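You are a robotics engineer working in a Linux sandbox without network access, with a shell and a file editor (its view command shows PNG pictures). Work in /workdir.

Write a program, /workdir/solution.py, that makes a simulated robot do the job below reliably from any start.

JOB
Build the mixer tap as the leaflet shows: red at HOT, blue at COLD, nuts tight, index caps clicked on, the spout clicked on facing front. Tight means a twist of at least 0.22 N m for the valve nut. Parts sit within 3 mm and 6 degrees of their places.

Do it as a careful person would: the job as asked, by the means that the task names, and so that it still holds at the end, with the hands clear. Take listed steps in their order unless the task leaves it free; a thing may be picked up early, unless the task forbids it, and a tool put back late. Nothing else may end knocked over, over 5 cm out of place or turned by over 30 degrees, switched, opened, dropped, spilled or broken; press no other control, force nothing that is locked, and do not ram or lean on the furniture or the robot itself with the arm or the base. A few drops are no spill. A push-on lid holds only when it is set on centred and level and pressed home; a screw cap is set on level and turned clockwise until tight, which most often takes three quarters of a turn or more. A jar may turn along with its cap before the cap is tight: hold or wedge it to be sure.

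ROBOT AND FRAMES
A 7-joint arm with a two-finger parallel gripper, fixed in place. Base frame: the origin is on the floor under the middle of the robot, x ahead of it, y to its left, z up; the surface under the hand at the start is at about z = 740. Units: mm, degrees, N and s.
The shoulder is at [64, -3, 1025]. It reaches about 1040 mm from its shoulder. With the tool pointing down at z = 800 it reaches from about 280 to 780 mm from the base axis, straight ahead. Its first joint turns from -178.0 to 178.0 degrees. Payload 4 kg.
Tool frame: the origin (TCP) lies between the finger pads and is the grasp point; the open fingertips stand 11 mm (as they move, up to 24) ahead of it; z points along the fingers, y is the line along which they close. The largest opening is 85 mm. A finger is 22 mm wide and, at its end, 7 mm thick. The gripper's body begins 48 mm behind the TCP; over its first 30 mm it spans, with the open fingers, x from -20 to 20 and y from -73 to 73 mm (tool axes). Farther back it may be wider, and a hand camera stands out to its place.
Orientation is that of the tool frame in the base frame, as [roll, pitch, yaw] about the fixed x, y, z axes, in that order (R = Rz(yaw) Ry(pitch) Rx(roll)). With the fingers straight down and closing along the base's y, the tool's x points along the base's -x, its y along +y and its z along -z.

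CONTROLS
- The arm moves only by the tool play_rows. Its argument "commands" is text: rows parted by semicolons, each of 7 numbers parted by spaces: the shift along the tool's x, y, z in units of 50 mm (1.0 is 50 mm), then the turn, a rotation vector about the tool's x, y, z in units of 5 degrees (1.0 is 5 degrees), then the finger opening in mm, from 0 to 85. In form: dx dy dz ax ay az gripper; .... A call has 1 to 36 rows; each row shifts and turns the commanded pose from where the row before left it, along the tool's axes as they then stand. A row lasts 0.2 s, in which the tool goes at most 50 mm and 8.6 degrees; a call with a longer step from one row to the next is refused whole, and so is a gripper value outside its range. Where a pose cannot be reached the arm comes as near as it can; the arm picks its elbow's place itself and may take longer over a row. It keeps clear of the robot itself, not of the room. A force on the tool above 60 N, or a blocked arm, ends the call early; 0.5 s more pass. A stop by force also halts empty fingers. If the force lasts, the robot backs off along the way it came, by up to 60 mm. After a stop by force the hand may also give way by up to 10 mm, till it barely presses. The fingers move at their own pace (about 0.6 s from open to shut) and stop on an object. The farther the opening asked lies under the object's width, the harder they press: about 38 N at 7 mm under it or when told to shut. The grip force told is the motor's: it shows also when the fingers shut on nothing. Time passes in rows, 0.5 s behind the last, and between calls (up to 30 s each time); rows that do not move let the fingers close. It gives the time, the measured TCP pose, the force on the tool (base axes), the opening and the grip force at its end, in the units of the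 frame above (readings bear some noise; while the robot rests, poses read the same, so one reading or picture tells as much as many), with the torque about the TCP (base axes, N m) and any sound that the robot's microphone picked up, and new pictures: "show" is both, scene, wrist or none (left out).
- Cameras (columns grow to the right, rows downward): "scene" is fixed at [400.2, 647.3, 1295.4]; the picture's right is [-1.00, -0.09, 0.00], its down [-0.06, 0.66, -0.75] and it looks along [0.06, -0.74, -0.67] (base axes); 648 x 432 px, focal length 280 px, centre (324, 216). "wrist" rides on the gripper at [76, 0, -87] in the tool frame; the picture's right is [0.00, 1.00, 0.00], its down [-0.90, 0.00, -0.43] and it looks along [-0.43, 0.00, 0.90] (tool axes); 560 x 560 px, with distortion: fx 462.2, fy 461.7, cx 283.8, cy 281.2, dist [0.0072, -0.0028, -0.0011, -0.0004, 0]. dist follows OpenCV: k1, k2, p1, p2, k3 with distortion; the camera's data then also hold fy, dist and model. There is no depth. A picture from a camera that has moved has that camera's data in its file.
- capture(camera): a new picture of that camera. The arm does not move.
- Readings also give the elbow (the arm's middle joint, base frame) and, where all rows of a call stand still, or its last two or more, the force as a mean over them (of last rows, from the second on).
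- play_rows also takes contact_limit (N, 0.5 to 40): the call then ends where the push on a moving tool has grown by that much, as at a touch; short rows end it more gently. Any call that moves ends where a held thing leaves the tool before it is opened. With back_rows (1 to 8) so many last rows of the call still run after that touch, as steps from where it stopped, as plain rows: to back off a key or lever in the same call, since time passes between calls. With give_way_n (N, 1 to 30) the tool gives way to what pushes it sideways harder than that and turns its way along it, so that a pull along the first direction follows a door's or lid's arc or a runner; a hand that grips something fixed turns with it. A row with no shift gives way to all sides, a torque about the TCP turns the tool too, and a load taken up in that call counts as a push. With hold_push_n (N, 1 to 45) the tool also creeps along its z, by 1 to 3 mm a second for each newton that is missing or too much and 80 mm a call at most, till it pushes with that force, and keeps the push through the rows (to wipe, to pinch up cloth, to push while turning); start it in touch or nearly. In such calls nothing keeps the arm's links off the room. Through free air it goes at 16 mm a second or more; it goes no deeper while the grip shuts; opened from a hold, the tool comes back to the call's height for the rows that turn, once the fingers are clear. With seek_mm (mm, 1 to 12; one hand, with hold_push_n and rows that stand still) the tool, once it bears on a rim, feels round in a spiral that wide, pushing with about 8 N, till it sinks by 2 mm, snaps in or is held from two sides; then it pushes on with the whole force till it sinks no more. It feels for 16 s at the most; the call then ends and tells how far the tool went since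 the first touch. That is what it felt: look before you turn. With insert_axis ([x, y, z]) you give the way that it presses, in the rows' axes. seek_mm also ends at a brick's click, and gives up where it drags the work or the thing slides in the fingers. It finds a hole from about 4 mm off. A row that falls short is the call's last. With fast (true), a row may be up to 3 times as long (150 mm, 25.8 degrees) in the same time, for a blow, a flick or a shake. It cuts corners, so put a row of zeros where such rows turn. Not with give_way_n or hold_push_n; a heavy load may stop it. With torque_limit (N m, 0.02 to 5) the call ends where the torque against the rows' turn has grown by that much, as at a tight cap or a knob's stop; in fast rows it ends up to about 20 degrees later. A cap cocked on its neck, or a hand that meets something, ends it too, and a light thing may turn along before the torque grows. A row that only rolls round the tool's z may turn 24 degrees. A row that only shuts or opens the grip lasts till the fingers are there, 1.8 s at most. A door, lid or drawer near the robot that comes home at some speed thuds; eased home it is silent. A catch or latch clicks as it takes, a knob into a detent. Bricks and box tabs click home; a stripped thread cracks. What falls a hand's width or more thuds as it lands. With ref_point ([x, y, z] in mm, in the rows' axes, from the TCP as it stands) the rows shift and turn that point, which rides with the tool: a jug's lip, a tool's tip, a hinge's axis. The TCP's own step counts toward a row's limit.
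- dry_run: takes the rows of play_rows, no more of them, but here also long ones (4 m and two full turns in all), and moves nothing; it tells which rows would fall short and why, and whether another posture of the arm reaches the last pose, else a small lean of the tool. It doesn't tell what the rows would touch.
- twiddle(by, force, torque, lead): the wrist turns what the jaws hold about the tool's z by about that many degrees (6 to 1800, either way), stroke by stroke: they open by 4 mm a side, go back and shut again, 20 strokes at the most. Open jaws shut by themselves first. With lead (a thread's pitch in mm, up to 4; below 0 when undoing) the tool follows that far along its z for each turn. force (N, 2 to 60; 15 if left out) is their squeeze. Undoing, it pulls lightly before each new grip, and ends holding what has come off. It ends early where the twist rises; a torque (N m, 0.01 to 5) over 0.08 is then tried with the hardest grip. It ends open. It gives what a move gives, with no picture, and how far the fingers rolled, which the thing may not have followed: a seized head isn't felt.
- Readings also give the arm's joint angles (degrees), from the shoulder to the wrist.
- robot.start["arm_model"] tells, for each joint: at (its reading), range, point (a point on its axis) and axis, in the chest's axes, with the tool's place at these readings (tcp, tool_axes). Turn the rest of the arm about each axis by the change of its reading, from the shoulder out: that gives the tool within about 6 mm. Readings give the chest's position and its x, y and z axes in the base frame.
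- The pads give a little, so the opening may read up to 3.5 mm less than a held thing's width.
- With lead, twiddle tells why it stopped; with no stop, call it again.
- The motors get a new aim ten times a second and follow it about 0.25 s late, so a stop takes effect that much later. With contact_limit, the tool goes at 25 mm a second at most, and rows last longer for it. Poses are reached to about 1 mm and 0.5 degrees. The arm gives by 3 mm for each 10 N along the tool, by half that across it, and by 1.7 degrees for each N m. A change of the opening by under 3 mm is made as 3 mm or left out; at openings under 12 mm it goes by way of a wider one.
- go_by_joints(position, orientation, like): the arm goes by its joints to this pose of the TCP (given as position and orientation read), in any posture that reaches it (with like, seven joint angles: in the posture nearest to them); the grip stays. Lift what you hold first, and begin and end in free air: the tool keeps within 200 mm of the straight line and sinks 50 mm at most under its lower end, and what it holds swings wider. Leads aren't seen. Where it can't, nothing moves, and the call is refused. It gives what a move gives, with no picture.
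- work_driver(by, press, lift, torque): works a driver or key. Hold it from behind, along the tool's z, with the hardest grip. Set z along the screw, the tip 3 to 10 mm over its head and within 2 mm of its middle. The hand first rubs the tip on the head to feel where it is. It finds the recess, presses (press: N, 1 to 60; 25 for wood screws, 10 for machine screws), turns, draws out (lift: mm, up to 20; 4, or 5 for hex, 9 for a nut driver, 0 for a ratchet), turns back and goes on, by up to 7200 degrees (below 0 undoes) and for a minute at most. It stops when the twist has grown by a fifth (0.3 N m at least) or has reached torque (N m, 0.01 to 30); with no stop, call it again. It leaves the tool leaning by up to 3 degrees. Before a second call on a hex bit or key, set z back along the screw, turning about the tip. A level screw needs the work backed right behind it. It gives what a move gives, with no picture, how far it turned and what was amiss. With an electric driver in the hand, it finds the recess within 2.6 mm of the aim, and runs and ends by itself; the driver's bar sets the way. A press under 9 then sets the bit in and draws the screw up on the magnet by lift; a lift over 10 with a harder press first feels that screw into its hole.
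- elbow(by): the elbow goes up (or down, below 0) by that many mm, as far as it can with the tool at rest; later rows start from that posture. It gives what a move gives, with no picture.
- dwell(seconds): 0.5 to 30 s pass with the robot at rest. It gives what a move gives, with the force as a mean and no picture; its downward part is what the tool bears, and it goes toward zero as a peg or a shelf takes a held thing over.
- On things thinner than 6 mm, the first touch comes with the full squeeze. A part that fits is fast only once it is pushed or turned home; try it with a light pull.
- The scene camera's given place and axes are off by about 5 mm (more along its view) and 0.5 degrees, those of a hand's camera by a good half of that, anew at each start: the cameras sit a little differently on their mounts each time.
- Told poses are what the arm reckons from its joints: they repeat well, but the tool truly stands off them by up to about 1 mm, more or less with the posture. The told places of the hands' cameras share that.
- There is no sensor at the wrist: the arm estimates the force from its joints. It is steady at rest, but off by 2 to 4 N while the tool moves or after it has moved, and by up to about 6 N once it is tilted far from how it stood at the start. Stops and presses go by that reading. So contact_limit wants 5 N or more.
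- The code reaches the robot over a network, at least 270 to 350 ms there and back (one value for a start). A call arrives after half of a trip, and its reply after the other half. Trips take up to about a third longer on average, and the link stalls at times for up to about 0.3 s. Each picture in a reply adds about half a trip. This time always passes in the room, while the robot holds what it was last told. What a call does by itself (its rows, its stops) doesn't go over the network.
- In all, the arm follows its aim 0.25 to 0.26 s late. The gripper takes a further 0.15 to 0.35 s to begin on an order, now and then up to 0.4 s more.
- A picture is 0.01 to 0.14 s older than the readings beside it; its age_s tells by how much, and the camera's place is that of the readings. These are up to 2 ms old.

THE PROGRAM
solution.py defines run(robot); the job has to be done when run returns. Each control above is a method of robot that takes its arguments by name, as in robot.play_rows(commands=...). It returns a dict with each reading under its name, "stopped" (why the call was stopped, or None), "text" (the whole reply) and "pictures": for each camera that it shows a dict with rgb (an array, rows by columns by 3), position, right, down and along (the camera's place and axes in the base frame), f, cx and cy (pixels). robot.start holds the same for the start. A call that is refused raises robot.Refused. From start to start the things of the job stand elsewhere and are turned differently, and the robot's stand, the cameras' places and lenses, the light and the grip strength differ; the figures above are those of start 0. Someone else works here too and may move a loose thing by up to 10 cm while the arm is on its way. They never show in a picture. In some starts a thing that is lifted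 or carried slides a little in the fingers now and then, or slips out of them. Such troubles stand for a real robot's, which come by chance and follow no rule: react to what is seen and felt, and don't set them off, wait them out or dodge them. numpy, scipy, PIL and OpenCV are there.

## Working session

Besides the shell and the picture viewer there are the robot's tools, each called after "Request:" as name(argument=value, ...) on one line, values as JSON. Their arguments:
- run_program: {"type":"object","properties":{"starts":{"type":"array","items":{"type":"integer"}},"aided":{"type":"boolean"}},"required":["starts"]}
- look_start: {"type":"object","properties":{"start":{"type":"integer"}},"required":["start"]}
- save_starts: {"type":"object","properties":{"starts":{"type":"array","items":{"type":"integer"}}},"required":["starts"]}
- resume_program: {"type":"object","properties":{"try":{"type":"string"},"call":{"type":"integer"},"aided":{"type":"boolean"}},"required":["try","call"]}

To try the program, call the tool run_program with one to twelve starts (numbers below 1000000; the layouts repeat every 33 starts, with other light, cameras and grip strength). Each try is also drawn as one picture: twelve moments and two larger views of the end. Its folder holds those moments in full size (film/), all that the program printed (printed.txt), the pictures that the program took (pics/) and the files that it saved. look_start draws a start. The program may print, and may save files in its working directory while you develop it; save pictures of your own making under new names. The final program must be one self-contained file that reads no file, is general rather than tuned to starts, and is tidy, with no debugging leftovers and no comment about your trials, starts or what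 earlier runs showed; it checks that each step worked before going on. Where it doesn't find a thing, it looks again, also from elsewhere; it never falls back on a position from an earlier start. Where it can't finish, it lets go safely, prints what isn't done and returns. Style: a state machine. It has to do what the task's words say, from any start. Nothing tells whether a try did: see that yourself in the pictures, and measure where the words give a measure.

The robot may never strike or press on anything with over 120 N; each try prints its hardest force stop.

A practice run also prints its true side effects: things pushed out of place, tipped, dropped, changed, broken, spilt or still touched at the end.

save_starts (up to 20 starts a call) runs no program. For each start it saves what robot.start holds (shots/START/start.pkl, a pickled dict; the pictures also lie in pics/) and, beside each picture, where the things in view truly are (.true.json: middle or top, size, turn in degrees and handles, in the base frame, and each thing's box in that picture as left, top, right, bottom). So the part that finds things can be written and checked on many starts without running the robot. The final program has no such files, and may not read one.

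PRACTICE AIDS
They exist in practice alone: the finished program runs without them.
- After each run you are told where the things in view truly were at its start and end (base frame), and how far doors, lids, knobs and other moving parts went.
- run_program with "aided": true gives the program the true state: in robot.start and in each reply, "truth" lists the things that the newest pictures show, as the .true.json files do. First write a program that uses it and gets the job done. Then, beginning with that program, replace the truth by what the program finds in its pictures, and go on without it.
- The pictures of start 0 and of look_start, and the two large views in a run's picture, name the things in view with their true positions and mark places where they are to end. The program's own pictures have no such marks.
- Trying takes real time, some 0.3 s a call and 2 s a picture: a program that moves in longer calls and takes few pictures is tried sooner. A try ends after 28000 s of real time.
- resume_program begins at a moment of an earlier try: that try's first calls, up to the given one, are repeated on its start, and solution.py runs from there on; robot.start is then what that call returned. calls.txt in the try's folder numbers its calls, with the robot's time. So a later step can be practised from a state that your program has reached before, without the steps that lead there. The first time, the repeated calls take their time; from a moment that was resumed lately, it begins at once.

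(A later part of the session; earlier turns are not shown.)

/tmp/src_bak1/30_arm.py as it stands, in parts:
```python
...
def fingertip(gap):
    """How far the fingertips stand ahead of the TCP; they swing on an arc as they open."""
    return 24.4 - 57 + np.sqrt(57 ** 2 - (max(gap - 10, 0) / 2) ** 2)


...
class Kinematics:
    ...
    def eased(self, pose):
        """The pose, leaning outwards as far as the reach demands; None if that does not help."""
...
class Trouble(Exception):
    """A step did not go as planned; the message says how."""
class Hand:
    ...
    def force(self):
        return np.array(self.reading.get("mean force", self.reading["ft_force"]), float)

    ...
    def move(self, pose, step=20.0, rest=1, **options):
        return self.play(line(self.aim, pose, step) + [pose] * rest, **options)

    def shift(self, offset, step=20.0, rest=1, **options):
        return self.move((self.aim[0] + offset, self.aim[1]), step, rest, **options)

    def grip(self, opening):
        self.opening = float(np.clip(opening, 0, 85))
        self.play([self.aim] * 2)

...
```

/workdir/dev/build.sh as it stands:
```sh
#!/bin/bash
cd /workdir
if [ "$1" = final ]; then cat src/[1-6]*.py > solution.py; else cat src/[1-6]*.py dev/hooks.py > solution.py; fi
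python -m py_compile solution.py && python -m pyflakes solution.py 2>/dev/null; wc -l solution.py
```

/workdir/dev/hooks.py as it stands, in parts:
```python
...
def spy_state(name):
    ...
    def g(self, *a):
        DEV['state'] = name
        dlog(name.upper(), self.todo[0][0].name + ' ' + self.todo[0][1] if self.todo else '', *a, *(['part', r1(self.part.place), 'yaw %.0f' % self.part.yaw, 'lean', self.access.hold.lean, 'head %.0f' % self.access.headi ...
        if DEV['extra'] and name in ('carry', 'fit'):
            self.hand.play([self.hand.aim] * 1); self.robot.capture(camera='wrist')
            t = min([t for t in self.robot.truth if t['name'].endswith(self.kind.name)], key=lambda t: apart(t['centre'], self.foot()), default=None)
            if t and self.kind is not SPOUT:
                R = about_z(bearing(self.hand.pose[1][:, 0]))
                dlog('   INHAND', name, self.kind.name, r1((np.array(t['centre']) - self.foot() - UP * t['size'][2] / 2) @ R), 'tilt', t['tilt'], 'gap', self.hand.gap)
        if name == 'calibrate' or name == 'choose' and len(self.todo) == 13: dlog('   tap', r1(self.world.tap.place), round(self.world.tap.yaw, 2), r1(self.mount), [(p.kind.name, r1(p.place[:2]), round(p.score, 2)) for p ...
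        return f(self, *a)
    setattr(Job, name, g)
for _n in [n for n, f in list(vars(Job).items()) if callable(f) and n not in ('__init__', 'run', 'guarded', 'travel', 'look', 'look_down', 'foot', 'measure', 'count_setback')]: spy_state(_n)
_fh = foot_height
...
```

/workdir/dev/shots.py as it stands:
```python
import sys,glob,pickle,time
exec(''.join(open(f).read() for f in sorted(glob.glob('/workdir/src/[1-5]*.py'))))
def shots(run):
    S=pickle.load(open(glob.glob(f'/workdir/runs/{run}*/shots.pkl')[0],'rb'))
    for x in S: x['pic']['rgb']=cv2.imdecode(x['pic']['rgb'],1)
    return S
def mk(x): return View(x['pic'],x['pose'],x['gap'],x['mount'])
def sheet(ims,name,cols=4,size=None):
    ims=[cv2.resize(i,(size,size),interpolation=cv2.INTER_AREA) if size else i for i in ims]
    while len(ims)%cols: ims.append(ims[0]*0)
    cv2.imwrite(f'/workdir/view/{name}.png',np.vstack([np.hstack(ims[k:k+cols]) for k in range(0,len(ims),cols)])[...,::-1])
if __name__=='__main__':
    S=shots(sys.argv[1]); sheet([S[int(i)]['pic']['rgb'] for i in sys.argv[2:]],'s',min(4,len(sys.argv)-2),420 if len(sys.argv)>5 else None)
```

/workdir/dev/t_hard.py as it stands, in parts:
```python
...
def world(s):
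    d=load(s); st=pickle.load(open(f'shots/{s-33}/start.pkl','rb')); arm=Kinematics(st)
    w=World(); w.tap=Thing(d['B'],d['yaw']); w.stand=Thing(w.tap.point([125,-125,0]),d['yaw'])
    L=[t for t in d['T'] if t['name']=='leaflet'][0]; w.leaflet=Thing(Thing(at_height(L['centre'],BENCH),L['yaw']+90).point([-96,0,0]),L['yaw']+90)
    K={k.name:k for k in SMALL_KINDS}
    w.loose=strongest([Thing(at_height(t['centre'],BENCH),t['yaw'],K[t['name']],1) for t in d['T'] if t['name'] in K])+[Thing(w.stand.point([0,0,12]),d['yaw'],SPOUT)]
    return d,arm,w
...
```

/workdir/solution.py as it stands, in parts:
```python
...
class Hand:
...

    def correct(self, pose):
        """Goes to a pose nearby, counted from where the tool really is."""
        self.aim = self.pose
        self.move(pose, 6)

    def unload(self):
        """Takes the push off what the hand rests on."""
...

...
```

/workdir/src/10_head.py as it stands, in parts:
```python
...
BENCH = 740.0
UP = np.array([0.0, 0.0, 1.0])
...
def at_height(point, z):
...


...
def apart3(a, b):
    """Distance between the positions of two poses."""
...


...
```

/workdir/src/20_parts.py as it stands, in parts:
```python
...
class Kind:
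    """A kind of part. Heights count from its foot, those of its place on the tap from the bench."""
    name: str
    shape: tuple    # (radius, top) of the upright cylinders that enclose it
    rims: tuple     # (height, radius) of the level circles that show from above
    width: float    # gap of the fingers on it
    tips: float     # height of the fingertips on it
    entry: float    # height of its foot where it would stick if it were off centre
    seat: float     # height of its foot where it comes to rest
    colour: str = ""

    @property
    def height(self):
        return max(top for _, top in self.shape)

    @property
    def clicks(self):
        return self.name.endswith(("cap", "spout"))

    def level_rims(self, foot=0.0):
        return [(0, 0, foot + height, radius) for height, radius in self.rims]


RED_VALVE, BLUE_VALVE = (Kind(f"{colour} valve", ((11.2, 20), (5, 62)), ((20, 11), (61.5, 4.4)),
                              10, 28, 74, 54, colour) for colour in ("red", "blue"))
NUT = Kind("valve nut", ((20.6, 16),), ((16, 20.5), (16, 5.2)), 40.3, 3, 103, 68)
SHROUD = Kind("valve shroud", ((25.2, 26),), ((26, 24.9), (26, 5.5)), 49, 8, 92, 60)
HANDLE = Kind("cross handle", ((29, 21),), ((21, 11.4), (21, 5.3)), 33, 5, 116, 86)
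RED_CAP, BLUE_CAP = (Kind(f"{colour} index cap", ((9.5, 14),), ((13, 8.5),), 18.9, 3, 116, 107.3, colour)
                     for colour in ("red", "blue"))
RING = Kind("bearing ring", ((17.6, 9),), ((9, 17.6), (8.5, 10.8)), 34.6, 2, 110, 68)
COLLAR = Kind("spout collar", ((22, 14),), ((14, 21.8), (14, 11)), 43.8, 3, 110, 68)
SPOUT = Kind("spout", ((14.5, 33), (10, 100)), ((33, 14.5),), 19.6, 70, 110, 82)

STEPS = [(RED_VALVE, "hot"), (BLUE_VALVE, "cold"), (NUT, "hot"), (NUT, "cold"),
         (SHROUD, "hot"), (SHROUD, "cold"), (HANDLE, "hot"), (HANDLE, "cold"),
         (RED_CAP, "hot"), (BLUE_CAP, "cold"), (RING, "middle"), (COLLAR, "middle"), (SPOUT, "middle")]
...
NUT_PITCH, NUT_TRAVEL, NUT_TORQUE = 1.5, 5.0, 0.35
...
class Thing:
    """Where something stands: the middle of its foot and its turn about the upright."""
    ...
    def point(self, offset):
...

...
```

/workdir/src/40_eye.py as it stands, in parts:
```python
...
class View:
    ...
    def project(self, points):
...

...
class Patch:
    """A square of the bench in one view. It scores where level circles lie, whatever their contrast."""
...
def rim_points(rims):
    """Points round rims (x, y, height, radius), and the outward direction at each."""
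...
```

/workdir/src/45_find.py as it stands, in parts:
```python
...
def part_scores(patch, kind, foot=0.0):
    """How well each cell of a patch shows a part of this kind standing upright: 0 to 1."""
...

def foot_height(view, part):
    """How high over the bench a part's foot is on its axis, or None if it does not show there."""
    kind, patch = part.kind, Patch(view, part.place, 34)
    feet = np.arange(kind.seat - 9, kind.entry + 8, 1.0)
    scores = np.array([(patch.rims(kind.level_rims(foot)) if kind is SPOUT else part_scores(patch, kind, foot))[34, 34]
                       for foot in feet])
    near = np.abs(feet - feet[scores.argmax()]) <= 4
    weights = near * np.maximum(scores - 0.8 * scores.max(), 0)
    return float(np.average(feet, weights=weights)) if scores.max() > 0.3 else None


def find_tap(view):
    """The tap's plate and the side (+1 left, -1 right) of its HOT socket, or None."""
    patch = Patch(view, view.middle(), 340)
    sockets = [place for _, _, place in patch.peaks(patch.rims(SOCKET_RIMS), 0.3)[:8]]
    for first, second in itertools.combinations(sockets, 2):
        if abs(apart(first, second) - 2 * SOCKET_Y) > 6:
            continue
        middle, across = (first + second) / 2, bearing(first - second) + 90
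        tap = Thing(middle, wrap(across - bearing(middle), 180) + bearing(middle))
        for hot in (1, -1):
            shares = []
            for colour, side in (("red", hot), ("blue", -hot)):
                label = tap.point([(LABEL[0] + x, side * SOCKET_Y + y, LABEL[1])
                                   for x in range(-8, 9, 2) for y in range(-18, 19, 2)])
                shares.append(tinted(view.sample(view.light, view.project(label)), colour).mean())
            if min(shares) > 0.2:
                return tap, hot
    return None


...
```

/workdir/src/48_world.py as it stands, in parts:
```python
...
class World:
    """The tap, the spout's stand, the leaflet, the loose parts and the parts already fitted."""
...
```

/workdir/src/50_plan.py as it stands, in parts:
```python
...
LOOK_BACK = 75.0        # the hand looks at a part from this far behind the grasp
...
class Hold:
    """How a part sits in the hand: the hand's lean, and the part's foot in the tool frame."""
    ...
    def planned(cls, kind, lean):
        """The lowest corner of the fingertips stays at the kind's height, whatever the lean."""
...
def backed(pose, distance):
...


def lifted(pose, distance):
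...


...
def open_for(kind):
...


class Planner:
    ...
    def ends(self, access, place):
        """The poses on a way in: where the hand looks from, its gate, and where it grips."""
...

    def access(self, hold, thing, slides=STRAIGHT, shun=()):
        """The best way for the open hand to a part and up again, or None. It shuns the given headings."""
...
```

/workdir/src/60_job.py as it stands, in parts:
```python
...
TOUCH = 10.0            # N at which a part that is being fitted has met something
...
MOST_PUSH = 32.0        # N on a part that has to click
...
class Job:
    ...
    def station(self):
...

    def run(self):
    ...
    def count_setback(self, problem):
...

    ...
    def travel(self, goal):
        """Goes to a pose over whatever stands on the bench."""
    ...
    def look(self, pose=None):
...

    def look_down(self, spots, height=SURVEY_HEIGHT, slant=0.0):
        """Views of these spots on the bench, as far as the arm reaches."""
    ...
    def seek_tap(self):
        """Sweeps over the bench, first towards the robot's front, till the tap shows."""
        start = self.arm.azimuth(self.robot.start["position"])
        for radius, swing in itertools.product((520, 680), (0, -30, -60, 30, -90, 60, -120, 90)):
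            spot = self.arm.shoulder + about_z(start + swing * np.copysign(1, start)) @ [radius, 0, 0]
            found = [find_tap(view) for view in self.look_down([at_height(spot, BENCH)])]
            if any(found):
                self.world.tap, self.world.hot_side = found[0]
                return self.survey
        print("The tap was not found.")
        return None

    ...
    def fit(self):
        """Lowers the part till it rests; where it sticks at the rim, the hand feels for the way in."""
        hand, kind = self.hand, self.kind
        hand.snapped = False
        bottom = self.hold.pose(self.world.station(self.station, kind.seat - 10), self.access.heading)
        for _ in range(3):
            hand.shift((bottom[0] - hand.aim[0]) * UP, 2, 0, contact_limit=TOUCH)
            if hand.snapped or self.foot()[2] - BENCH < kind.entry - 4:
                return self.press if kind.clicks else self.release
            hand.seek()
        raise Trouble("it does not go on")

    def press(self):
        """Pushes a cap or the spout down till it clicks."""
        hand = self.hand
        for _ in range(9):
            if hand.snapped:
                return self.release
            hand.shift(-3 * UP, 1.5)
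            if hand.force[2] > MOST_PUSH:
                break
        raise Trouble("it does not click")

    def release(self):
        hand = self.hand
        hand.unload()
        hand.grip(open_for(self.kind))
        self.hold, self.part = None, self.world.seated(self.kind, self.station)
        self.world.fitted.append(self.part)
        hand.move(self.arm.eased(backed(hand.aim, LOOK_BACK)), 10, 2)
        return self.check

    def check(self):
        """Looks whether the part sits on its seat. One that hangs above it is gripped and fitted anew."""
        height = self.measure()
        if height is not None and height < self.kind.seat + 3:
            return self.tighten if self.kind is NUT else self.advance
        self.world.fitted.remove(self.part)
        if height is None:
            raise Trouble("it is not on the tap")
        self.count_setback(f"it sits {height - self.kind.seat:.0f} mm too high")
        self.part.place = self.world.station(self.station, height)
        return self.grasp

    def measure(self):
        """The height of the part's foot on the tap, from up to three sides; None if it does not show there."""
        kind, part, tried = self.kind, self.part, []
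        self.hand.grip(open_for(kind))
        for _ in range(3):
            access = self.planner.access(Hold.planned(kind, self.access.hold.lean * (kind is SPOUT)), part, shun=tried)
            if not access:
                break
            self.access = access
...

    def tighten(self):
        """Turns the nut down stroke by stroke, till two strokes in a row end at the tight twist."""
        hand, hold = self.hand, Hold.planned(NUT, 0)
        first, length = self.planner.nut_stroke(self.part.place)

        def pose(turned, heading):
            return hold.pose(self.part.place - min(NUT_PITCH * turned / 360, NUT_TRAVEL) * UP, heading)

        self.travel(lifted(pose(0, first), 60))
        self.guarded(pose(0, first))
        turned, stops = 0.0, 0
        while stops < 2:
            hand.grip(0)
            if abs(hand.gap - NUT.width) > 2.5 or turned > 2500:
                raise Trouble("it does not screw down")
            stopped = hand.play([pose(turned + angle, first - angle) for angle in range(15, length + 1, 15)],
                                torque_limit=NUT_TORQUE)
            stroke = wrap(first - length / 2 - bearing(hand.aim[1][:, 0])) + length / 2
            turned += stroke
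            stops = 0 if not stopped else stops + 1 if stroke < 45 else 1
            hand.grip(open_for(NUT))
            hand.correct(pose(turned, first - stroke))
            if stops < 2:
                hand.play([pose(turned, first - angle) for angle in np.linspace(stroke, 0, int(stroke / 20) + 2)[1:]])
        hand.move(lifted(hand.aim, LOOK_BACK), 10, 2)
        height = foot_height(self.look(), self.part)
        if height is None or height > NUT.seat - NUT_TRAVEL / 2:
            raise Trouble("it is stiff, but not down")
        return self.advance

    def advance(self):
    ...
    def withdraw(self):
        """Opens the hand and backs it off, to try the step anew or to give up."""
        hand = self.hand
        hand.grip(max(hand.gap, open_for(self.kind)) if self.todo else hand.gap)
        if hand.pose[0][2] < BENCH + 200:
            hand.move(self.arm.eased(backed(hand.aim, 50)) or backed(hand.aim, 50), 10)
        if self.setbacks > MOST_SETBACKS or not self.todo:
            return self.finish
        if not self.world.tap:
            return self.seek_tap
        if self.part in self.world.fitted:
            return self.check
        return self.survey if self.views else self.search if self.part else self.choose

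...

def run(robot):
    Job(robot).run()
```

View /workdir/view/s.png

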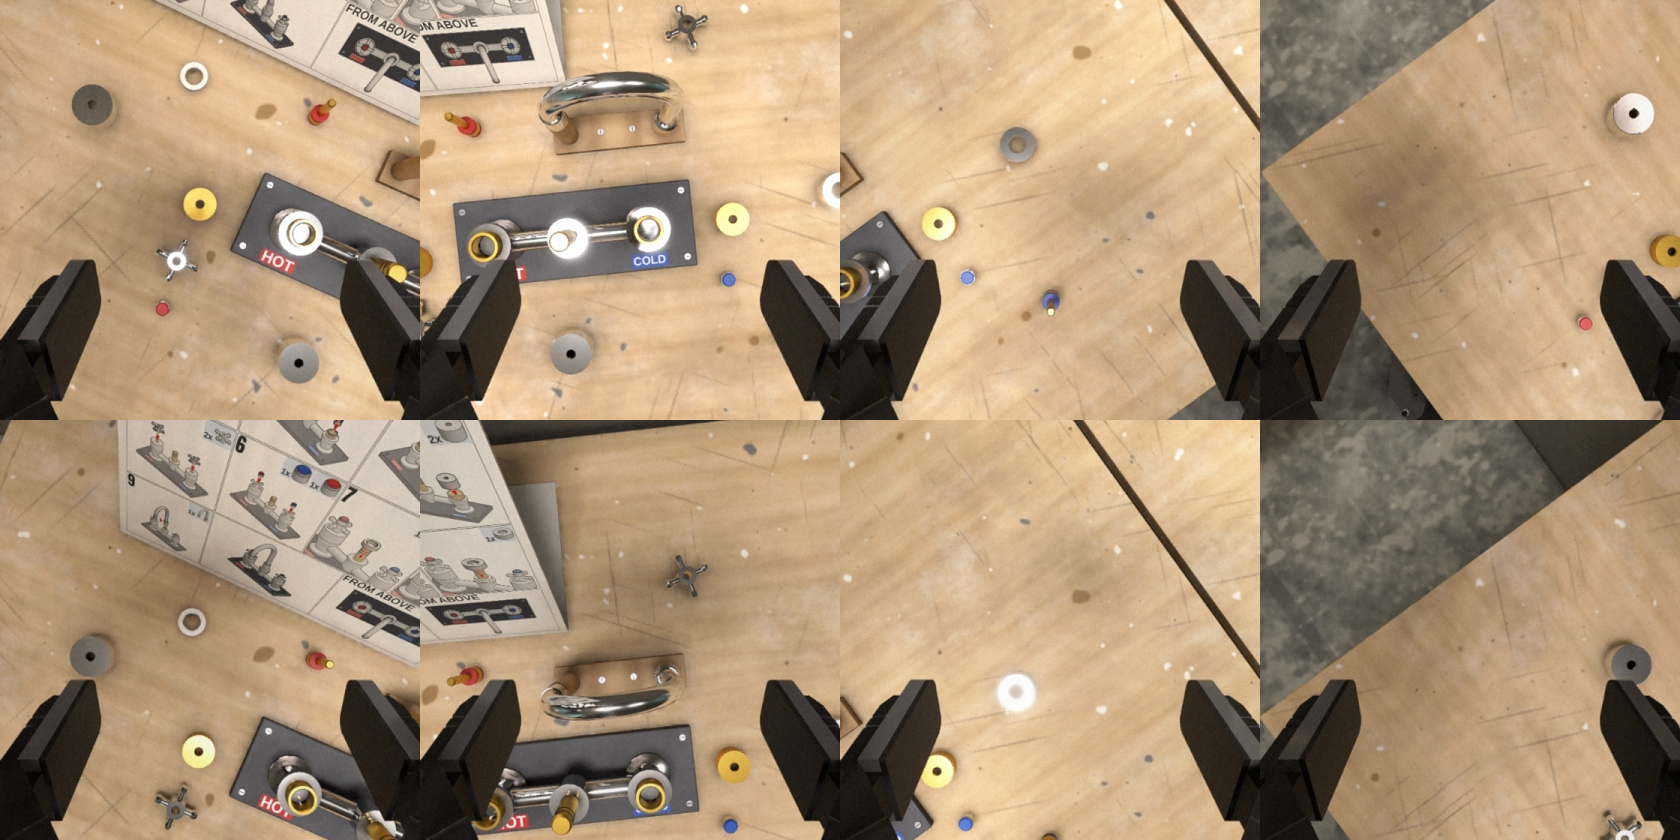

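```bash
cd /workdir; awk '/^TIGHTEN/{n++} n==1||n==3' runs/020_start66/log.txt | grep -vE "capture" | cut -c1-200 | sed 's/{.torque_limit.: 0.35}/TQ/' | awk '/^(ADVANCE|WITHDRAW)/{skip=1} /^TIGHTEN/{skip=0} !skip' | head -90
```

```text
TIGHTEN valve nut hot
   #98 go_b t203  aim [600.8, 160.7, 893.2] at [601.1, 161.0, 893.2] [179.9, 0.1, 106.5] F [-1.1, -1.3, 2.0] T [0.24, -0.06, 0.02] g 54.3 q3 -2 
   #99 play t206 {'contact_limit': 14.0} aim [600.8, 160.7, 893.2] at [601.2, 160.8, 833.0] [-180.0, 0.1, 106.5] F [0.2, -1.8, 2.0] T [0.16, 0.15, -0.01] g 54.3 q3 -2 
   #100 play t208  aim [600.8, 160.7, 833.2] at [600.1, 160.5, 833.1] [-179.9, 0.0, 106.5] F [-2.3, -1.9, 2.6] T [0.21, 0.11, -0.02] g 40.7 q3 -2 
   #101 play t212 TQ aim [600.8, 160.7, 833.2] at [600.1, 159.7, 832.5] [-179.9, -0.1, -73.6] F [-2.4, -4.2, -0.2] T [0.09, 0.01, 0.07] g 40.7 q3 56 
   #102 play t214  aim [600.8, 160.7, 832.4] at [600.1, 159.8, 832.6] [-179.9, -0.1, -74.0] F [-0.5, -1.0, -0.3] T [0.08, 0.06, 0.05] g 54.3 q3 56 
   #103 play t215  aim [600.1, 159.8, 832.6] at [601.3, 161.6, 832.3] [-179.9, -0.1, -73.0] F [-0.8, -1.2, 0.2] T [0.06, -0.06, -0.06] g 54.3 q3 56 
   #104 play t218  aim [600.8, 160.7, 832.4] at [602.3, 161.4, 832.4] [179.8, -0.1, 107.2] F [0.3, -1.6, 0.3] T [0.08, 0.18, 0.0] g 54.3 q3 -54 
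   #105 play t220  aim [600.8, 160.7, 832.4] at [599.9, 161.0, 832.2] [-179.5, 0.1, 106.9] F [-3.5, -2.7, 1.4] T [0.1, 0.17, -0.01] g 40.7 q3 -54 
   #106 play t224 TQ aim [600.8, 160.7, 832.4] at [600.5, 159.2, 831.3] [180.0, 0.1, -72.9] F [-5.4, -4.2, 4.0] T [0.12, -0.05, 0.0] g 40.3 q3 40 
   #107 play t226  aim [600.8, 160.7, 831.7] at [600.5, 159.2, 831.3] [-179.9, 0.1, -73.3] F [-0.1, -1.0, 1.8] T [0.07, -0.04, -0.03] g 54.0 q3 40 
   #108 play t227  aim [600.5, 159.2, 831.3] at [601.7, 162.4, 831.2] [-179.9, 0.1, -73.3] F [-0.1, -1.2, 1.7] T [0.17, 0.05, -0.01] g 54.0 q3 40 
   #109 play t230  aim [600.8, 160.7, 831.7] at [602.2, 162.5, 830.7] [-180.0, 0.0, 106.8] F [0.8, -0.9, -0.1] T [0.2, 0.1, 0.07] g 54.0 q3 -55 
   #110 play t232  aim [600.8, 160.7, 831.7] at [599.4, 162.5, 831.7] [-179.4, 0.2, 106.8] F [-4.3, -2.5, 3.7] T [0.06, 0.27, 0.0] g 40.3 q3 -55 
   #111 play t235 TQ aim [600.8, 160.7, 831.7] at [601.0, 157.9, 830.8] [179.8, 0.0, -73.5] F [-5.2, -6.4, 5.0] T [-0.03, -0.1, 0.07] g 40.3 q3 36 
   #112 play t238  aim [600.8, 160.7, 830.9] at [601.0, 158.0, 830.9] [179.8, -0.1, -73.7] F [-0.5, 0.6, 2.6] T [0.0, -0.12, 0.05] g 54.7 q3 36 
   #113 play t239  aim [601.0, 158.0, 830.9] at [601.8, 166.3, 830.1] [179.8, -0.1, -72.9] F [-0.7, -0.2, 2.3] T [0.02, -0.1, 0.03] g 54.7 q3 36 
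   #114 play t242  aim [600.8, 160.7, 830.9] at [601.7, 165.4, 830.3] [-179.9, -0.4, 107.4] F [0.9, -1.3, 1.4] T [0.13, 0.18, 0.12] g 54.7 q3 -59 
   #115 play t244  aim [600.8, 160.7, 830.9] at [598.7, 164.8, 830.4] [-179.5, -0.1, 107.4] F [-5.0, -2.4, 2.2] T [0.05, 0.26, 0.06] g 40.3 q3 -59 
   #116 play t247 TQ aim [600.8, 160.7, 830.9] at [601.5, 156.3, 829.5] [179.9, -0.8, -73.7] F [-6.4, -13.7, 4.3] T [0.13, -0.01, 0.09] g 39.5 q3 41 
   #117 play t250  aim [600.8, 160.7, 830.2] at [601.5, 156.3, 829.6] [179.9, -0.8, -74.0] F [-1.7, -1.2, 2.2] T [0.26, -0.07, 0.02] g 54.3 q3 41 
   #118 play t251  aim [601.5, 156.3, 829.6] at [601.1, 170.5, 830.2] [179.9, 0.8, -72.4] F [0.1, -0.2, 2.0] T [0.06, 0.12, 0.1] g 54.3 q3 40 
   #119 play t254  aim [600.8, 160.7, 830.2] at [600.6, 170.4, 829.9] [179.9, -0.9, 107.7] F [-0.5, -0.8, 1.3] T [0.08, 0.01, 0.0] g 54.0 q3 -55 
   #120 play t256  aim [600.8, 160.7, 830.2] at [597.4, 169.3, 829.8] [-179.8, -0.9, 107.6] F [-6.6, -2.1, 3.9] T [-0.06, 0.17, -0.17] g 39.9 q3 -55 
   #121 play t261 TQ aim [600.8, 160.7, 830.2] at [602.1, 152.7, 829.1] [-180.0, -0.3, -73.3] F [-3.1, -21.1, 3.6] T [-0.14, 0.0, 0.07] g 39.5 q3 39 
   #122 play t264  aim [600.8, 160.7, 829.4] at [602.1, 152.7, 829.1] [-180.0, -0.3, -73.5] F [-0.9, -1.5, 1.3] T [0.24, -0.02, -0.05] g 54.0 q3 39 
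   #123 play t265  aim [602.1, 152.7, 829.1] at [599.1, 177.8, 828.7] [-180.0, 1.2, -72.1] F [-1.7, -1.7, 0.7] T [0.27, -0.23, 0.08] g 54.0 q3 38 
   #124 play t268  aim [600.8, 160.7, 829.4] at [599.3, 177.5, 829.4] [179.9, -1.1, 107.9] F [-0.7, -1.8, 1.4] T [0.3, -0.13, 0.11] g 54.0 q3 -59 
   #125 play t270  aim [600.8, 160.7, 829.4] at [595.8, 190.6, 830.1] [179.7, -2.1, 108.3] F [-4.5, 12.7, 1.5] T [0.33, -0.34, 0.08] g 0.0 q3 -59 
SETBACK valve nut hot it does not screw down
TIGHTEN valve nut cold
   #182 go_b t393  aim [600.8, -19.3, 893.2] at [601.0, -19.4, 893.5] [179.8, 0.1, 88.0] F [0.0, -0.8, 1.4] T [0.19, 0.06, 0.06] g 54.3 q3 -2 
   #183 play t397 {'contact_limit': 14.0} aim [600.8, -19.3, 893.2] at [600.3, -19.1, 833.0] [179.9, 0.1, 88.0] F [-0.4, -1.2, 1.1] T [0.09, -0.01, 0.07] g 54.3 q3 -1 
   #184 play t399  aim [600.8, -19.3, 833.2] at [600.1, -19.1, 833.4] [-180.0, 0.1, 88.0] F [-3.2, -0.9, 1.6] T [0.07, -0.06, 0.06] g 40.7 q3 -1 
   #185 play t402 TQ aim [600.8, -19.3, 833.2] at [600.1, -20.7, 832.8] [-179.9, 0.0, -92.6] F [-3.7, -4.9, 3.1] T [0.11, 0.1, 0.05] g 40.7 q3 56 
   #186 play t404  aim [600.8, -19.3, 832.4] at [600.1, -20.7, 832.8] [-179.9, -0.1, -92.8] F [0.3, -1.1, 0.5] T [0.1, 0.06, -0.05] g 54.3 q3 56 
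   #187 play t406  aim [600.1, -20.7, 832.8] at [601.2, -17.4, 831.6] [180.0, -0.1, -91.5] F [0.1, -0.4, 0.5] T [-0.01, 0.02, 0.06] g 54.3 q3 56 
   #188 play t409  aim [600.8, -19.3, 832.4] at [602.3, -17.6, 831.4] [-180.0, -0.1, 88.8] F [0.0, -0.8, 0.7] T [0.05, 0.02, 0.07] g 54.3 q3 -54 
   #189 play t411  aim [600.8, -19.3, 832.4] at [600.1, -17.6, 831.4] [-179.8, -0.1, 88.8] F [-3.5, -0.5, 1.2] T [0.03, 0.0, -0.07] g 40.7 q3 -54 
   #190 play t415 TQ aim [600.8, -19.3, 832.4] at [600.0, -22.3, 830.8] [-179.9, -0.1, -92.0] F [-5.4, -6.0, 0.9] T [-0.06, 0.01, 0.08] g 40.7 q3 34 
   #191 play t417  aim [600.8, -19.3, 831.7] at [600.1, -22.3, 830.9] [-179.9, -0.1, -92.1] F [-0.9, 0.0, 0.2] T [0.05, 0.0, 0.03] g 54.3 q3 34 
   #192 play t418  aim [600.1, -22.3, 830.9] at [602.1, -14.4, 830.8] [179.6, 0.0, -91.3] F [-0.6, -0.9, 0.9] T [0.1, 0.01, -0.06] g 54.3 q3 34 
   #193 play t422  aim [600.8, -19.3, 831.7] at [602.6, -15.2, 831.7] [-179.8, -0.2, 88.7] F [-0.6, -2.1, 0.8] T [0.26, 0.02, 0.01] g 54.3 q3 -58 
   #194 play t424  aim [600.8, -19.3, 831.7] at [600.3, -15.3, 831.8] [-179.3, -0.2, 88.6] F [-4.8, -2.2, 3.2] T [0.32, 0.1, 0.03] g 40.7 q3 -58 
   #195 play t427 TQ aim [600.8, -19.3, 831.7] at [600.3, -24.4, 830.7] [179.8, -0.4, -91.8] F [-4.6, -11.1, 3.9] T [-0.16, -0.01, 0.23] g 40.7 q3 29 
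   #196 play t429  aim [600.8, -19.3, 830.9] at [600.3, -24.5, 830.8] [179.9, -0.5, -92.1] F [-0.3, -0.5, 1.6] T [-0.04, -0.05, 0.18] g 54.3 q3 29 
   #197 play t430  aim [600.3, -24.5, 830.8] at [602.5, -9.2, 830.1] [179.9, 0.5, -91.1] F [-0.1, -1.2, 1.1] T [0.21, 0.02, 0.03] g 54.3 q3 28 
   #198 play t434  aim [600.8, -19.3, 830.9] at [602.4, -10.1, 830.2] [-180.0, -0.8, 88.8] F [-1.0, -1.0, -0.2] T [0.16, -0.12, -0.02] g 54.3 q3 -62 
   #199 play t436  aim [600.8, -19.3, 830.9] at [600.3, -10.0, 831.0] [-179.6, -0.6, 88.6] F [-4.9, -1.0, 2.8] T [0.21, 0.16, -0.07] g 39.9 q3 -62 
   #200 play t440 TQ aim [600.8, -19.3, 830.9] at [600.3, -23.0, 829.7] [179.8, -0.2, -92.2] F [-6.3, -16.1, 3.7] T [-0.31, 0.12, 0.02] g 39.5 q3 32 
   #201 play t443  aim [600.8, -19.3, 830.2] at [600.2, -23.0, 829.6] [179.8, -0.2, -92.5] F [0.4, -0.7, 0.8] T [-0.05, 0.07, -0.04] g 54.3 q3 32 
   #202 play t444  aim [600.2, -23.0, 829.6] at [602.6, -5.9, 829.7] [179.8, 0.7, -90.9] F [-0.6, -2.1, 1.2] T [0.26, -0.07, -0.05] g 54.3 q3 32 
   #203 play t447  aim [600.8, -19.3, 830.2] at [603.7, -5.7, 830.2] [179.7, -0.9, 89.3] F [-0.9, 0.0, 1.7] T [-0.04, -0.15, -0.08] g 54.3 q3 -60 
   #204 play t449  aim [600.8, -19.3, 830.2] at [600.4, -5.4, 830.2] [-179.8, -0.7, 89.1] F [-5.9, -0.3, 3.1] T [-0.05, 0.14, -0.12] g 38.8 q3 -60 
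   #205 play t452 TQ aim [600.8, -19.3, 830.2] at [615.7, -16.6, 830.0] [180.0, -2.1, 12.1] F [1.8, 0.2, 0.7] T [-0.07, -0.17, -0.09] g 38.0 q3 -5 stopped in row 6: the torque grew
   #206 play t453  aim [615.7, -16.6, 830.0] at [614.6, -16.8, 830.2] [180.0, -2.1, 12.1] F [-0.6, 0.3, 0.8] T [-0.06, -0.04, -0.08] g 54.3 q3 -5 
   #207 play t455  aim [614.6, -16.8, 830.2] at [600.9, -19.1, 830.0] [-179.8, 0.0, 12.1] F [-0.5, 0.6, 2.1] T [-0.09, -0.02, -0.02] g 54.3 q3 -5 
   #208 play t457  aim [600.8, -19.3, 829.9] at [601.4, -19.9, 830.0] [179.8, -0.1, 88.4] F [-0.8, -0.2, 2.3] T [-0.03, -0.07, 0.05] g 54.3 q3 -59 
   #209 play t459  aim [600.8, -19.3, 829.9] at [600.2, -19.1, 830.0] [-179.7, -0.1, 88.4] F [-2.7, 0.2, 1.9] T [-0.06, 0.05, -0.03] g 39.5 q3 -59 
   #210 play t462 TQ aim [600.8, -19.3, 829.9] at [600.0, -20.8, 829.3] [-179.8, 0.3, -92.0] F [-5.1, -3.5, 2.5] T [0.21, -0.05, 0.03] g 39.5 q3 38 
   #211 play t465  aim [600.8, -19.3, 829.1] at [600.2, -20.7, 829.4] [-179.9, 0.2, -92.1] F [-0.8, -0.2, 1.3] T [0.04, -0.06, 0.04] g 54.3 q3 38 
   #212 play t466  aim [600.2, -20.7, 829.4] at [601.7, -17.7, 827.9] [179.7, -0.1, -91.9] F [1.0, -0.2, 0.6] T [-0.17, 0.22, -0.02] g 54.3 q3 38 
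   #213 play t470  aim [600.8, -19.3, 829.1] at [601.6, -17.3, 828.3] [-179.9, -0.1, 87.9] F [0.5, -1.8, 1.7] T [0.22, 0.13, -0.02] g 54.3 q3 -60 
   #214 play t472  aim [600.8, -19.3, 829.1] at [600.4, -16.7, 828.6] [-179.8, 0.0, 88.2] F [-3.7, -2.7, 4.1] T [0.3, 0.4, -0.03] g 39.5 q3 -60 
   #215 play t475 TQ aim [600.8, -19.3, 829.1] at [600.2, -23.0, 827.9] [-180.0, -0.3, -92.4] F [-7.3, -9.3, 2.5] T [0.13, -0.02, 0.03] g 39.5 q3 34 
   #216 play t478  aim [600.8, -19.3, 828.4] at [600.0, -24.0, 828.0] [-180.0, -0.3, -92.0] F [-0.1, -1.7, 1.7] T [0.19, 0.06, 0.01] g 54.3 q3 34 
   #217 play t479  aim [600.0, -24.0, 828.0] at [602.4, -12.4, 827.5] [179.6, 0.2, -92.0] F [-2.1, -0.9, 2.4] T [0.05, -0.29, 0.03] g 54.0 q3 33 
   #218 play t482  aim [600.8, -19.3, 828.4] at [602.8, -13.0, 828.0] [180.0, -0.3, 88.2] F [-1.0, -0.8, 0.6] T [0.1, -0.03, -0.02] g 54.3 q3 -58 
   #219 play t484  aim [600.8, -19.3, 828.4] at [600.6, -13.0, 827.5] [-179.6, -0.1, 88.0] F [-4.0, -1.5, 2.4] T [0.2, 0.47, -0.06] g 39.5 q3 -58 
   #220 play t487 TQ aim [600.8, -19.3, 828.4] at [601.5, -23.2, 827.2] [180.0, -0.5, -66.5] F [-3.0, 1.2, 1.5] T [0.01, -0.03, 0.03] g 39.5 q3 15 stopped in row 12: the torque gre
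   #221 play t489  aim [601.5, -23.2, 827.2] at [602.4, -25.1, 827.4] [179.9, -0.5, -66.5] F [-0.7, -0.7, 1.2] T [0.0, -0.06, -0.09] g 54.3 q3 15 
   #222 play t490  aim [602.4, -25.1, 827.4] at [600.9, -19.5, 828.2] [180.0, -0.5, -66.5] F [-0.5, -0.3, 0.5] T [0.0, -0.04, -0.03] g 54.3 q3 15 
   #223 play t493  aim [600.8, -19.3, 828.2] at [601.0, -19.8, 828.6] [179.8, 0.2, 88.3] F [0.4, -0.5, 1.0] T [-0.01, 0.15, -0.09] g 54.3 q3 -59 
   #224 play t495  aim [600.8, -19.3, 828.2] at [600.0, -19.2, 828.5] [179.9, 0.3, 87.8] F [-3.8, -0.1, 1.4] T [-0.08, 0.0, -0.13] g 39.9 q3 -59 
   #225 play t496 TQ aim [600.8, -19.3, 828.2] at [600.1, -19.0, 828.0] [-180.0, 0.3, 81.2] F [-0.6, 0.6, 2.1] T [-0.1, 0.21, 0.04] g 39.9 q3 -54 stopped in row 2: the torque grew 
   #226 play t498  aim [600.1, -19.0, 828.0] at [600.1, -19.0, 828.0] [-180.0, 0.4, 81.4] F [0.5, 0.5, 1.4] T [-0.12, 0.09, 0.05] g 54.3 q3 -54 
   #227 play t499  aim [600.1, -19.0, 828.0] at [601.5, -19.9, 828.0] [-179.9, -0.1, 80.9] F [0.7, 0.8, 1.5] T [-0.1, 0.22, 0.03] g 54.3 q3 -54 
   #228 play t502  aim [600.8, -19.3, 828.2] at [601.4, -19.8, 903.4] [-179.9, -0.1, 80.9] F [-0.2, -1.0, 0.8] T [0.18, -0.01, -0.01] g 54.3 q3 -57 
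      TRUE valve nut [600.0, -20.0, 811.0] yaw -142.0 tilt 0 [803.0, 819.0]
   HEIGHT valve nut -4.5
```

```bash
cd /workdir; grep -n -A14 "^RELEASE bearing" runs/020_start66/log.txt | grep capture; cat > /tmp/a.py <<'EOF'
exec(open('dev/shots.py').read().split("if __name__")[0])
np.set_printoptions(precision=2,suppress=True,linewidth=200)
S=shots('020_start66'); ims=[]
for x in S:
    if x['state']!='check' or x['step']<4: continue
    kind,stn=STEPS[x['step']]; v=mk(x); w=World(); w.tap=Thing(*x['tap']); pl=w.station(stn); P=Patch(v,pl,34)
    feet=kind.seat+np.arange(-8,13,2)
    print(kind.name, np.array([part_scores(P,kind,f)[34,34] for f in feet]))
    im=x['pic']['rgb'].copy(); im=cv2.resize(im,None,fx=2.5,fy=2.5,interpolation=cv2.INTER_CUBIC)
    for u in v.project(pl+rim_points(kind.level_rims(kind.seat))[0]): cv2.circle(im,tuple((u*2.5+.75).astype(int)),1,(0,255,0),-1)
    c=(v.project(pl+[0,0,kind.seat+10])*2.5).astype(int); ims.append(im[c[1]-200:c[1]+200,c[0]-200:c[0]+200])
sheet(ims[:8],'s',4)
EOF
python /tmp/a.py
```

```text
589-   #410 capture 71
592-   #412 capture 72
595-   #414 capture 73
valve shroud [0.17 0.23 0.32 0.39 0.33 0.22 0.12 0.07 0.04 0.01 0.  ]
valve shroud [0.07 0.12 0.18 0.28 0.37 0.36 0.26 0.15 0.08 0.05 0.04]
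cross handle [0.25 0.28 0.26 0.27 0.29 0.3  0.3  0.27 0.21 0.14 0.11]
cross handle [0.23 0.27 0.29 0.31 0.31 0.3  0.29 0.3  0.27 0.22 0.17]
red index cap [0.55 0.67 0.76 0.81 0.74 0.6  0.42 0.27 0.15 0.05 0.  ]
blue index cap [0.37 0.56 0.67 0.75 0.77 0.73 0.63 0.46 0.28 0.12 0.03]
bearing ring [0.2  0.19 0.18 0.18 0.17 0.14 0.11 0.08 0.05 0.07 0.1 ]
bearing ring [0.18 0.18 0.17 0.16 0.14 0.12 0.1  0.07 0.05 0.09 0.14]
bearing ring [0.19 0.2  0.21 0.21 0.2  0.17 0.14 0.11 0.08 0.1  0.13]
```

View /workdir/view/s.png

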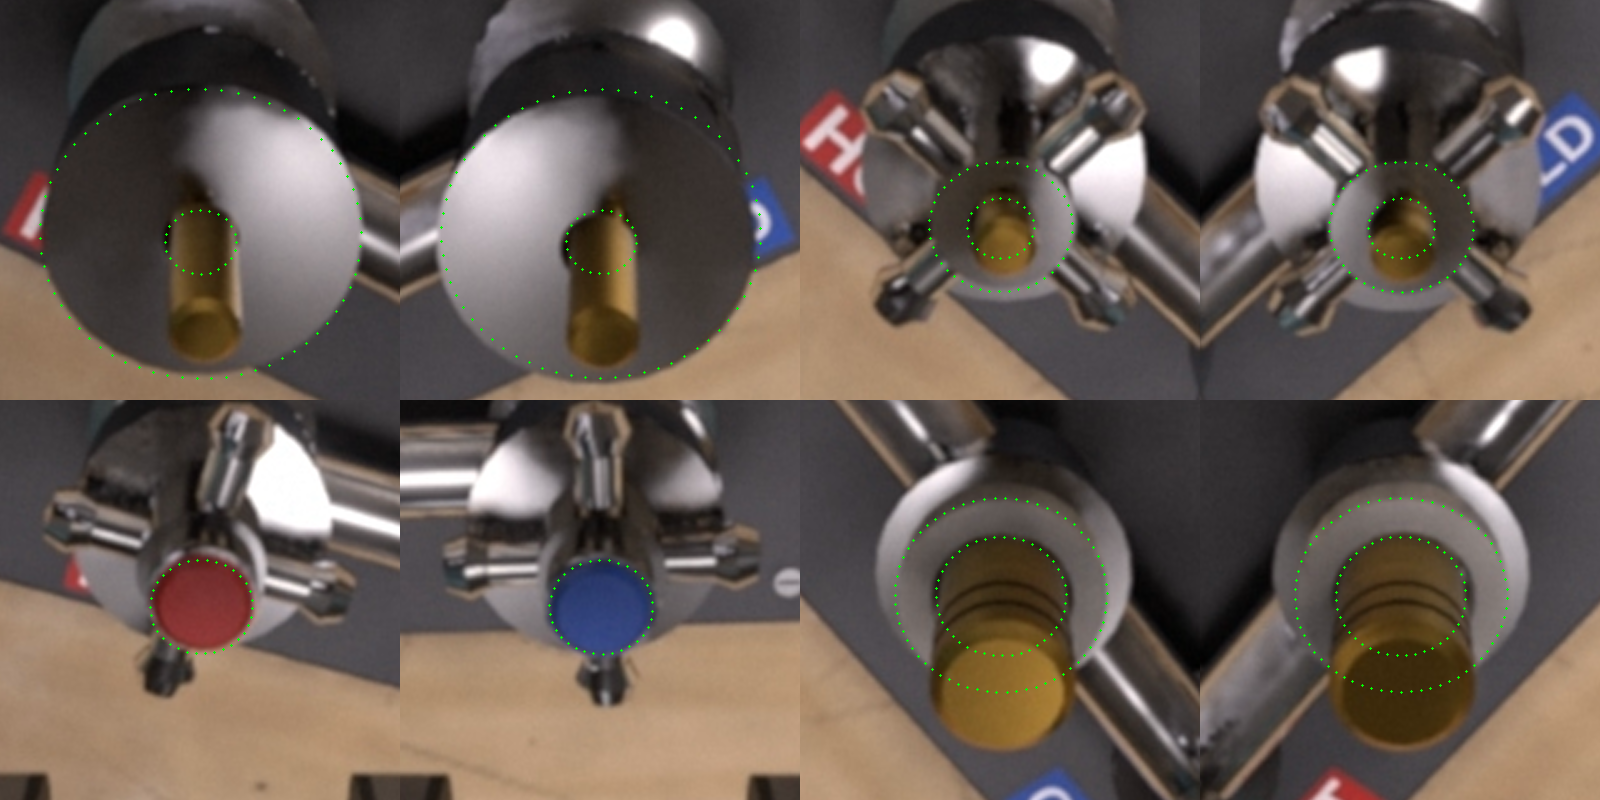

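```bash
cd /workdir; python - <<'EOF'
p='/workdir/src/45_find.py'; s=open(p).read()
a=s.index('def foot_height('); b=s.index('def find_tap(')
s=s[:a]+s[b:]
s=s.replace("            if min(shares) > 0.2:","            if np.mean(shares) > 0.17:")
open(p,'w').write(s)

p='/workdir/src/20_parts.py'; s=open(p).read()
s=s.replace('''    colour: str = ""
''','''    straddle: float  # gap at which the fingertips land on its top once it is fitted
    colour: str = ""
''')
s=s.replace("10, 28, 74, 54, colour)","10, 28, 74, 54, 0, colour)").replace("40.3, 3, 103, 68)","40.3, 3, 103, 68, 18)").replace("49, 8, 92, 60)","49, 8, 92, 60, 18)").replace("33, 5, 116, 86)","33, 5, 116, 86, 16)").replace("116, 107.3, colour)","116, 107.3, 0, colour)").replace("34.6, 2, 110, 68)","34.6, 2, 110, 68, 26)").replace("43.8, 3, 110, 68)","43.8, 3, 110, 68, 28)").replace("19.6, 70, 110, 82)","19.6, 70, 110, 82, 0)")
open(p,'w').write(s)

p='/workdir/src/30_arm.py'; s=open(p).read()
s=s.replace('''    def correct(self, pose):
        """Goes to a pose nearby, counted from where the tool really is."""
        self.aim = self.pose
        self.move(pose, 6)
''','''    def trim(self):
        """After a move through free air: makes up for any drift of the commanded pose."""
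        if apart3(self.aim, self.pose) > 1.6:
            goal, self.aim = self.aim, self.pose
            self.move(goal, 6)
''')
open(p,'w').write(s)

p='/workdir/src/60_job.py'; s=open(p).read()
a=s.index('    def press(self)'); b=s.index('    def tighten(')
s=s[:a]+'''    def press(self):
        """Pushes the spout down till it clicks."""
        if not self.push_home():
            raise Trouble("it does not click")
        return self.release

    def push_home(self):
        hand = self.hand
        for _ in range(9):
            if hand.snapped or hand.force[2] > MOST_PUSH:
                break
            hand.shift(-3 * UP, 1.5)
        return hand.snapped

    def release(self):
        hand = self.hand
        hand.unload()
        hand.grip(open_for(self.kind))
        self.hold, self.part = None, self.world.seated(self.kind, self.station)
        self.world.fitted.append(self.part)
        hand.move(self.arm.eased(backed(hand.aim, LOOK_BACK)), 10, 2)
        return {NUT: self.tighten, SPOUT: self.check_spout}.get(self.kind, self.check)

    def check(self):
        """Feels with the fingertips how high the part sits. A cap that has not clicked is pressed home."""
        hand, kind, part = self.hand, self.kind, self.part
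        self.access = self.planner.access(Hold.planned(kind, 0), part)
        if not self.access:
            raise Trouble("there is no room to feel it")
        above, _, (_, rotation) = self.planner.ends(self.access, part.place)
        self.travel(above)
        hand.grip(kind.straddle)
        seated = part.point([0, 0, kind.height + fingertip(kind.straddle) - NUT_TRAVEL * (kind is NUT)])
        if not hand.move((seated + 12 * UP, rotation), 10, 0, contact_limit=TOUCH):
            hand.move((seated - 14 * UP, rotation), 2, 0, contact_limit=TOUCH)
        clicked = not kind.clicks or hand.pose[0][2] > seated[2] - 2.5 and self.push_home()
        excess = hand.pose[0][2] - seated[2]
        hand.move(above, 10)
        if abs(excess) < 2.5 and clicked:
            return self.advance
        self.count_setback(f"its top is felt {excess:+.0f} mm off its place" if clicked else "it does not click")
        if kind is NUT and 0 < excess < NUT_TRAVEL + 2:
            return self.tighten
        self.world.fitted.remove(part)
        if excess < -2.5:
            return self.search
        part.place[2] += excess
        hand.grip(open_for(kind))
        return self.grasp

    def check_spout(self):
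        self.look()
        return self.advance

'''+s[b:]
s=s.replace("return self.press if kind.clicks else self.release","return self.press if kind is SPOUT else self.release")
s=s.replace('''            hand.correct(pose(turned, first - stroke))
''','''            hand.move(pose(turned, first - stroke), 6, 0)
''')
s=s.replace('''int(stroke / 20) + 2)[1:]])
        hand.move(lifted(hand.aim, LOOK_BACK), 10, 2)
        height = foot_height(self.look(), self.part)
        if height is None or height > NUT.seat - NUT_TRAVEL / 2:
            raise Trouble("it is stiff, but not down")
        return self.advance
''','''int(stroke / 20) + 2)[1:]])
                hand.trim()
        hand.move(lifted(hand.aim, LOOK_BACK), 10)
        return self.check
''')
s=s.replace('''        self.travel(lifted(pose(0, first), 60))''','''        hand.grip(open_for(NUT))
        self.travel(lifted(pose(0, first), 60))''')
s=s.replace('''        if self.part in self.world.fitted:
            return self.check
''','''        if self.part in self.world.fitted:
            return self.secure()
''')
s=s.replace('''        return {NUT: self.tighten, SPOUT: self.check_spout}.get(self.kind, self.check)
''','''        return self.secure()

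    def secure(self):
        """The state that follows once the part is on the tap."""
        return {NUT: self.tighten, SPOUT: self.check_spout}.get(self.kind, self.check)
''')
s=s.replace('''(0, -30, -60, 30, -90, 60, -120, 90)):''','''(0, -22, -44, -66, 22, 44, -88, 66, -110, 88)):''').replace("self.look_down([at_height(spot, BENCH)])]","self.look_down([at_height(spot, BENCH)], 480, 18)]").replace("itertools.product((520, 680),","itertools.product((560, 700),")
open(p,'w').write(s)
p='/workdir/dev/hooks.py'; s=open(p).read()
a=s.index('_fh = '); b=s.index('def run(robot)')
s=s[:a]+s[b:]
s=s.replace("'measure', 'count_setback')","'secure', 'push_home')")
s=s.replace("        return f(self, *a)\n","""        if DEV['extra'] and name in ('setback',) and isinstance(a[0], Dropped):
            self.robot.capture(camera='wrist'); self.robot.capture(camera='scene')
        return f(self, *a)
""")
open(p,'w').write(s)
EOF
cat > dev/sum.sh <<'EOF'
#!/bin/bash
# summary of a run's logs
for d in /workdir/runs/$1*; do echo "== $(basename $d)"; grep -hE "^(COUNT_SETBACK|REFUSED|Traceback)|seek_mm" $d/log.txt | cut -c1-${2:-200} | uniq -c | head -12; done
EOF
chmod +x dev/sum.sh; dev/build.sh
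```

```text
1392 solution.py
```

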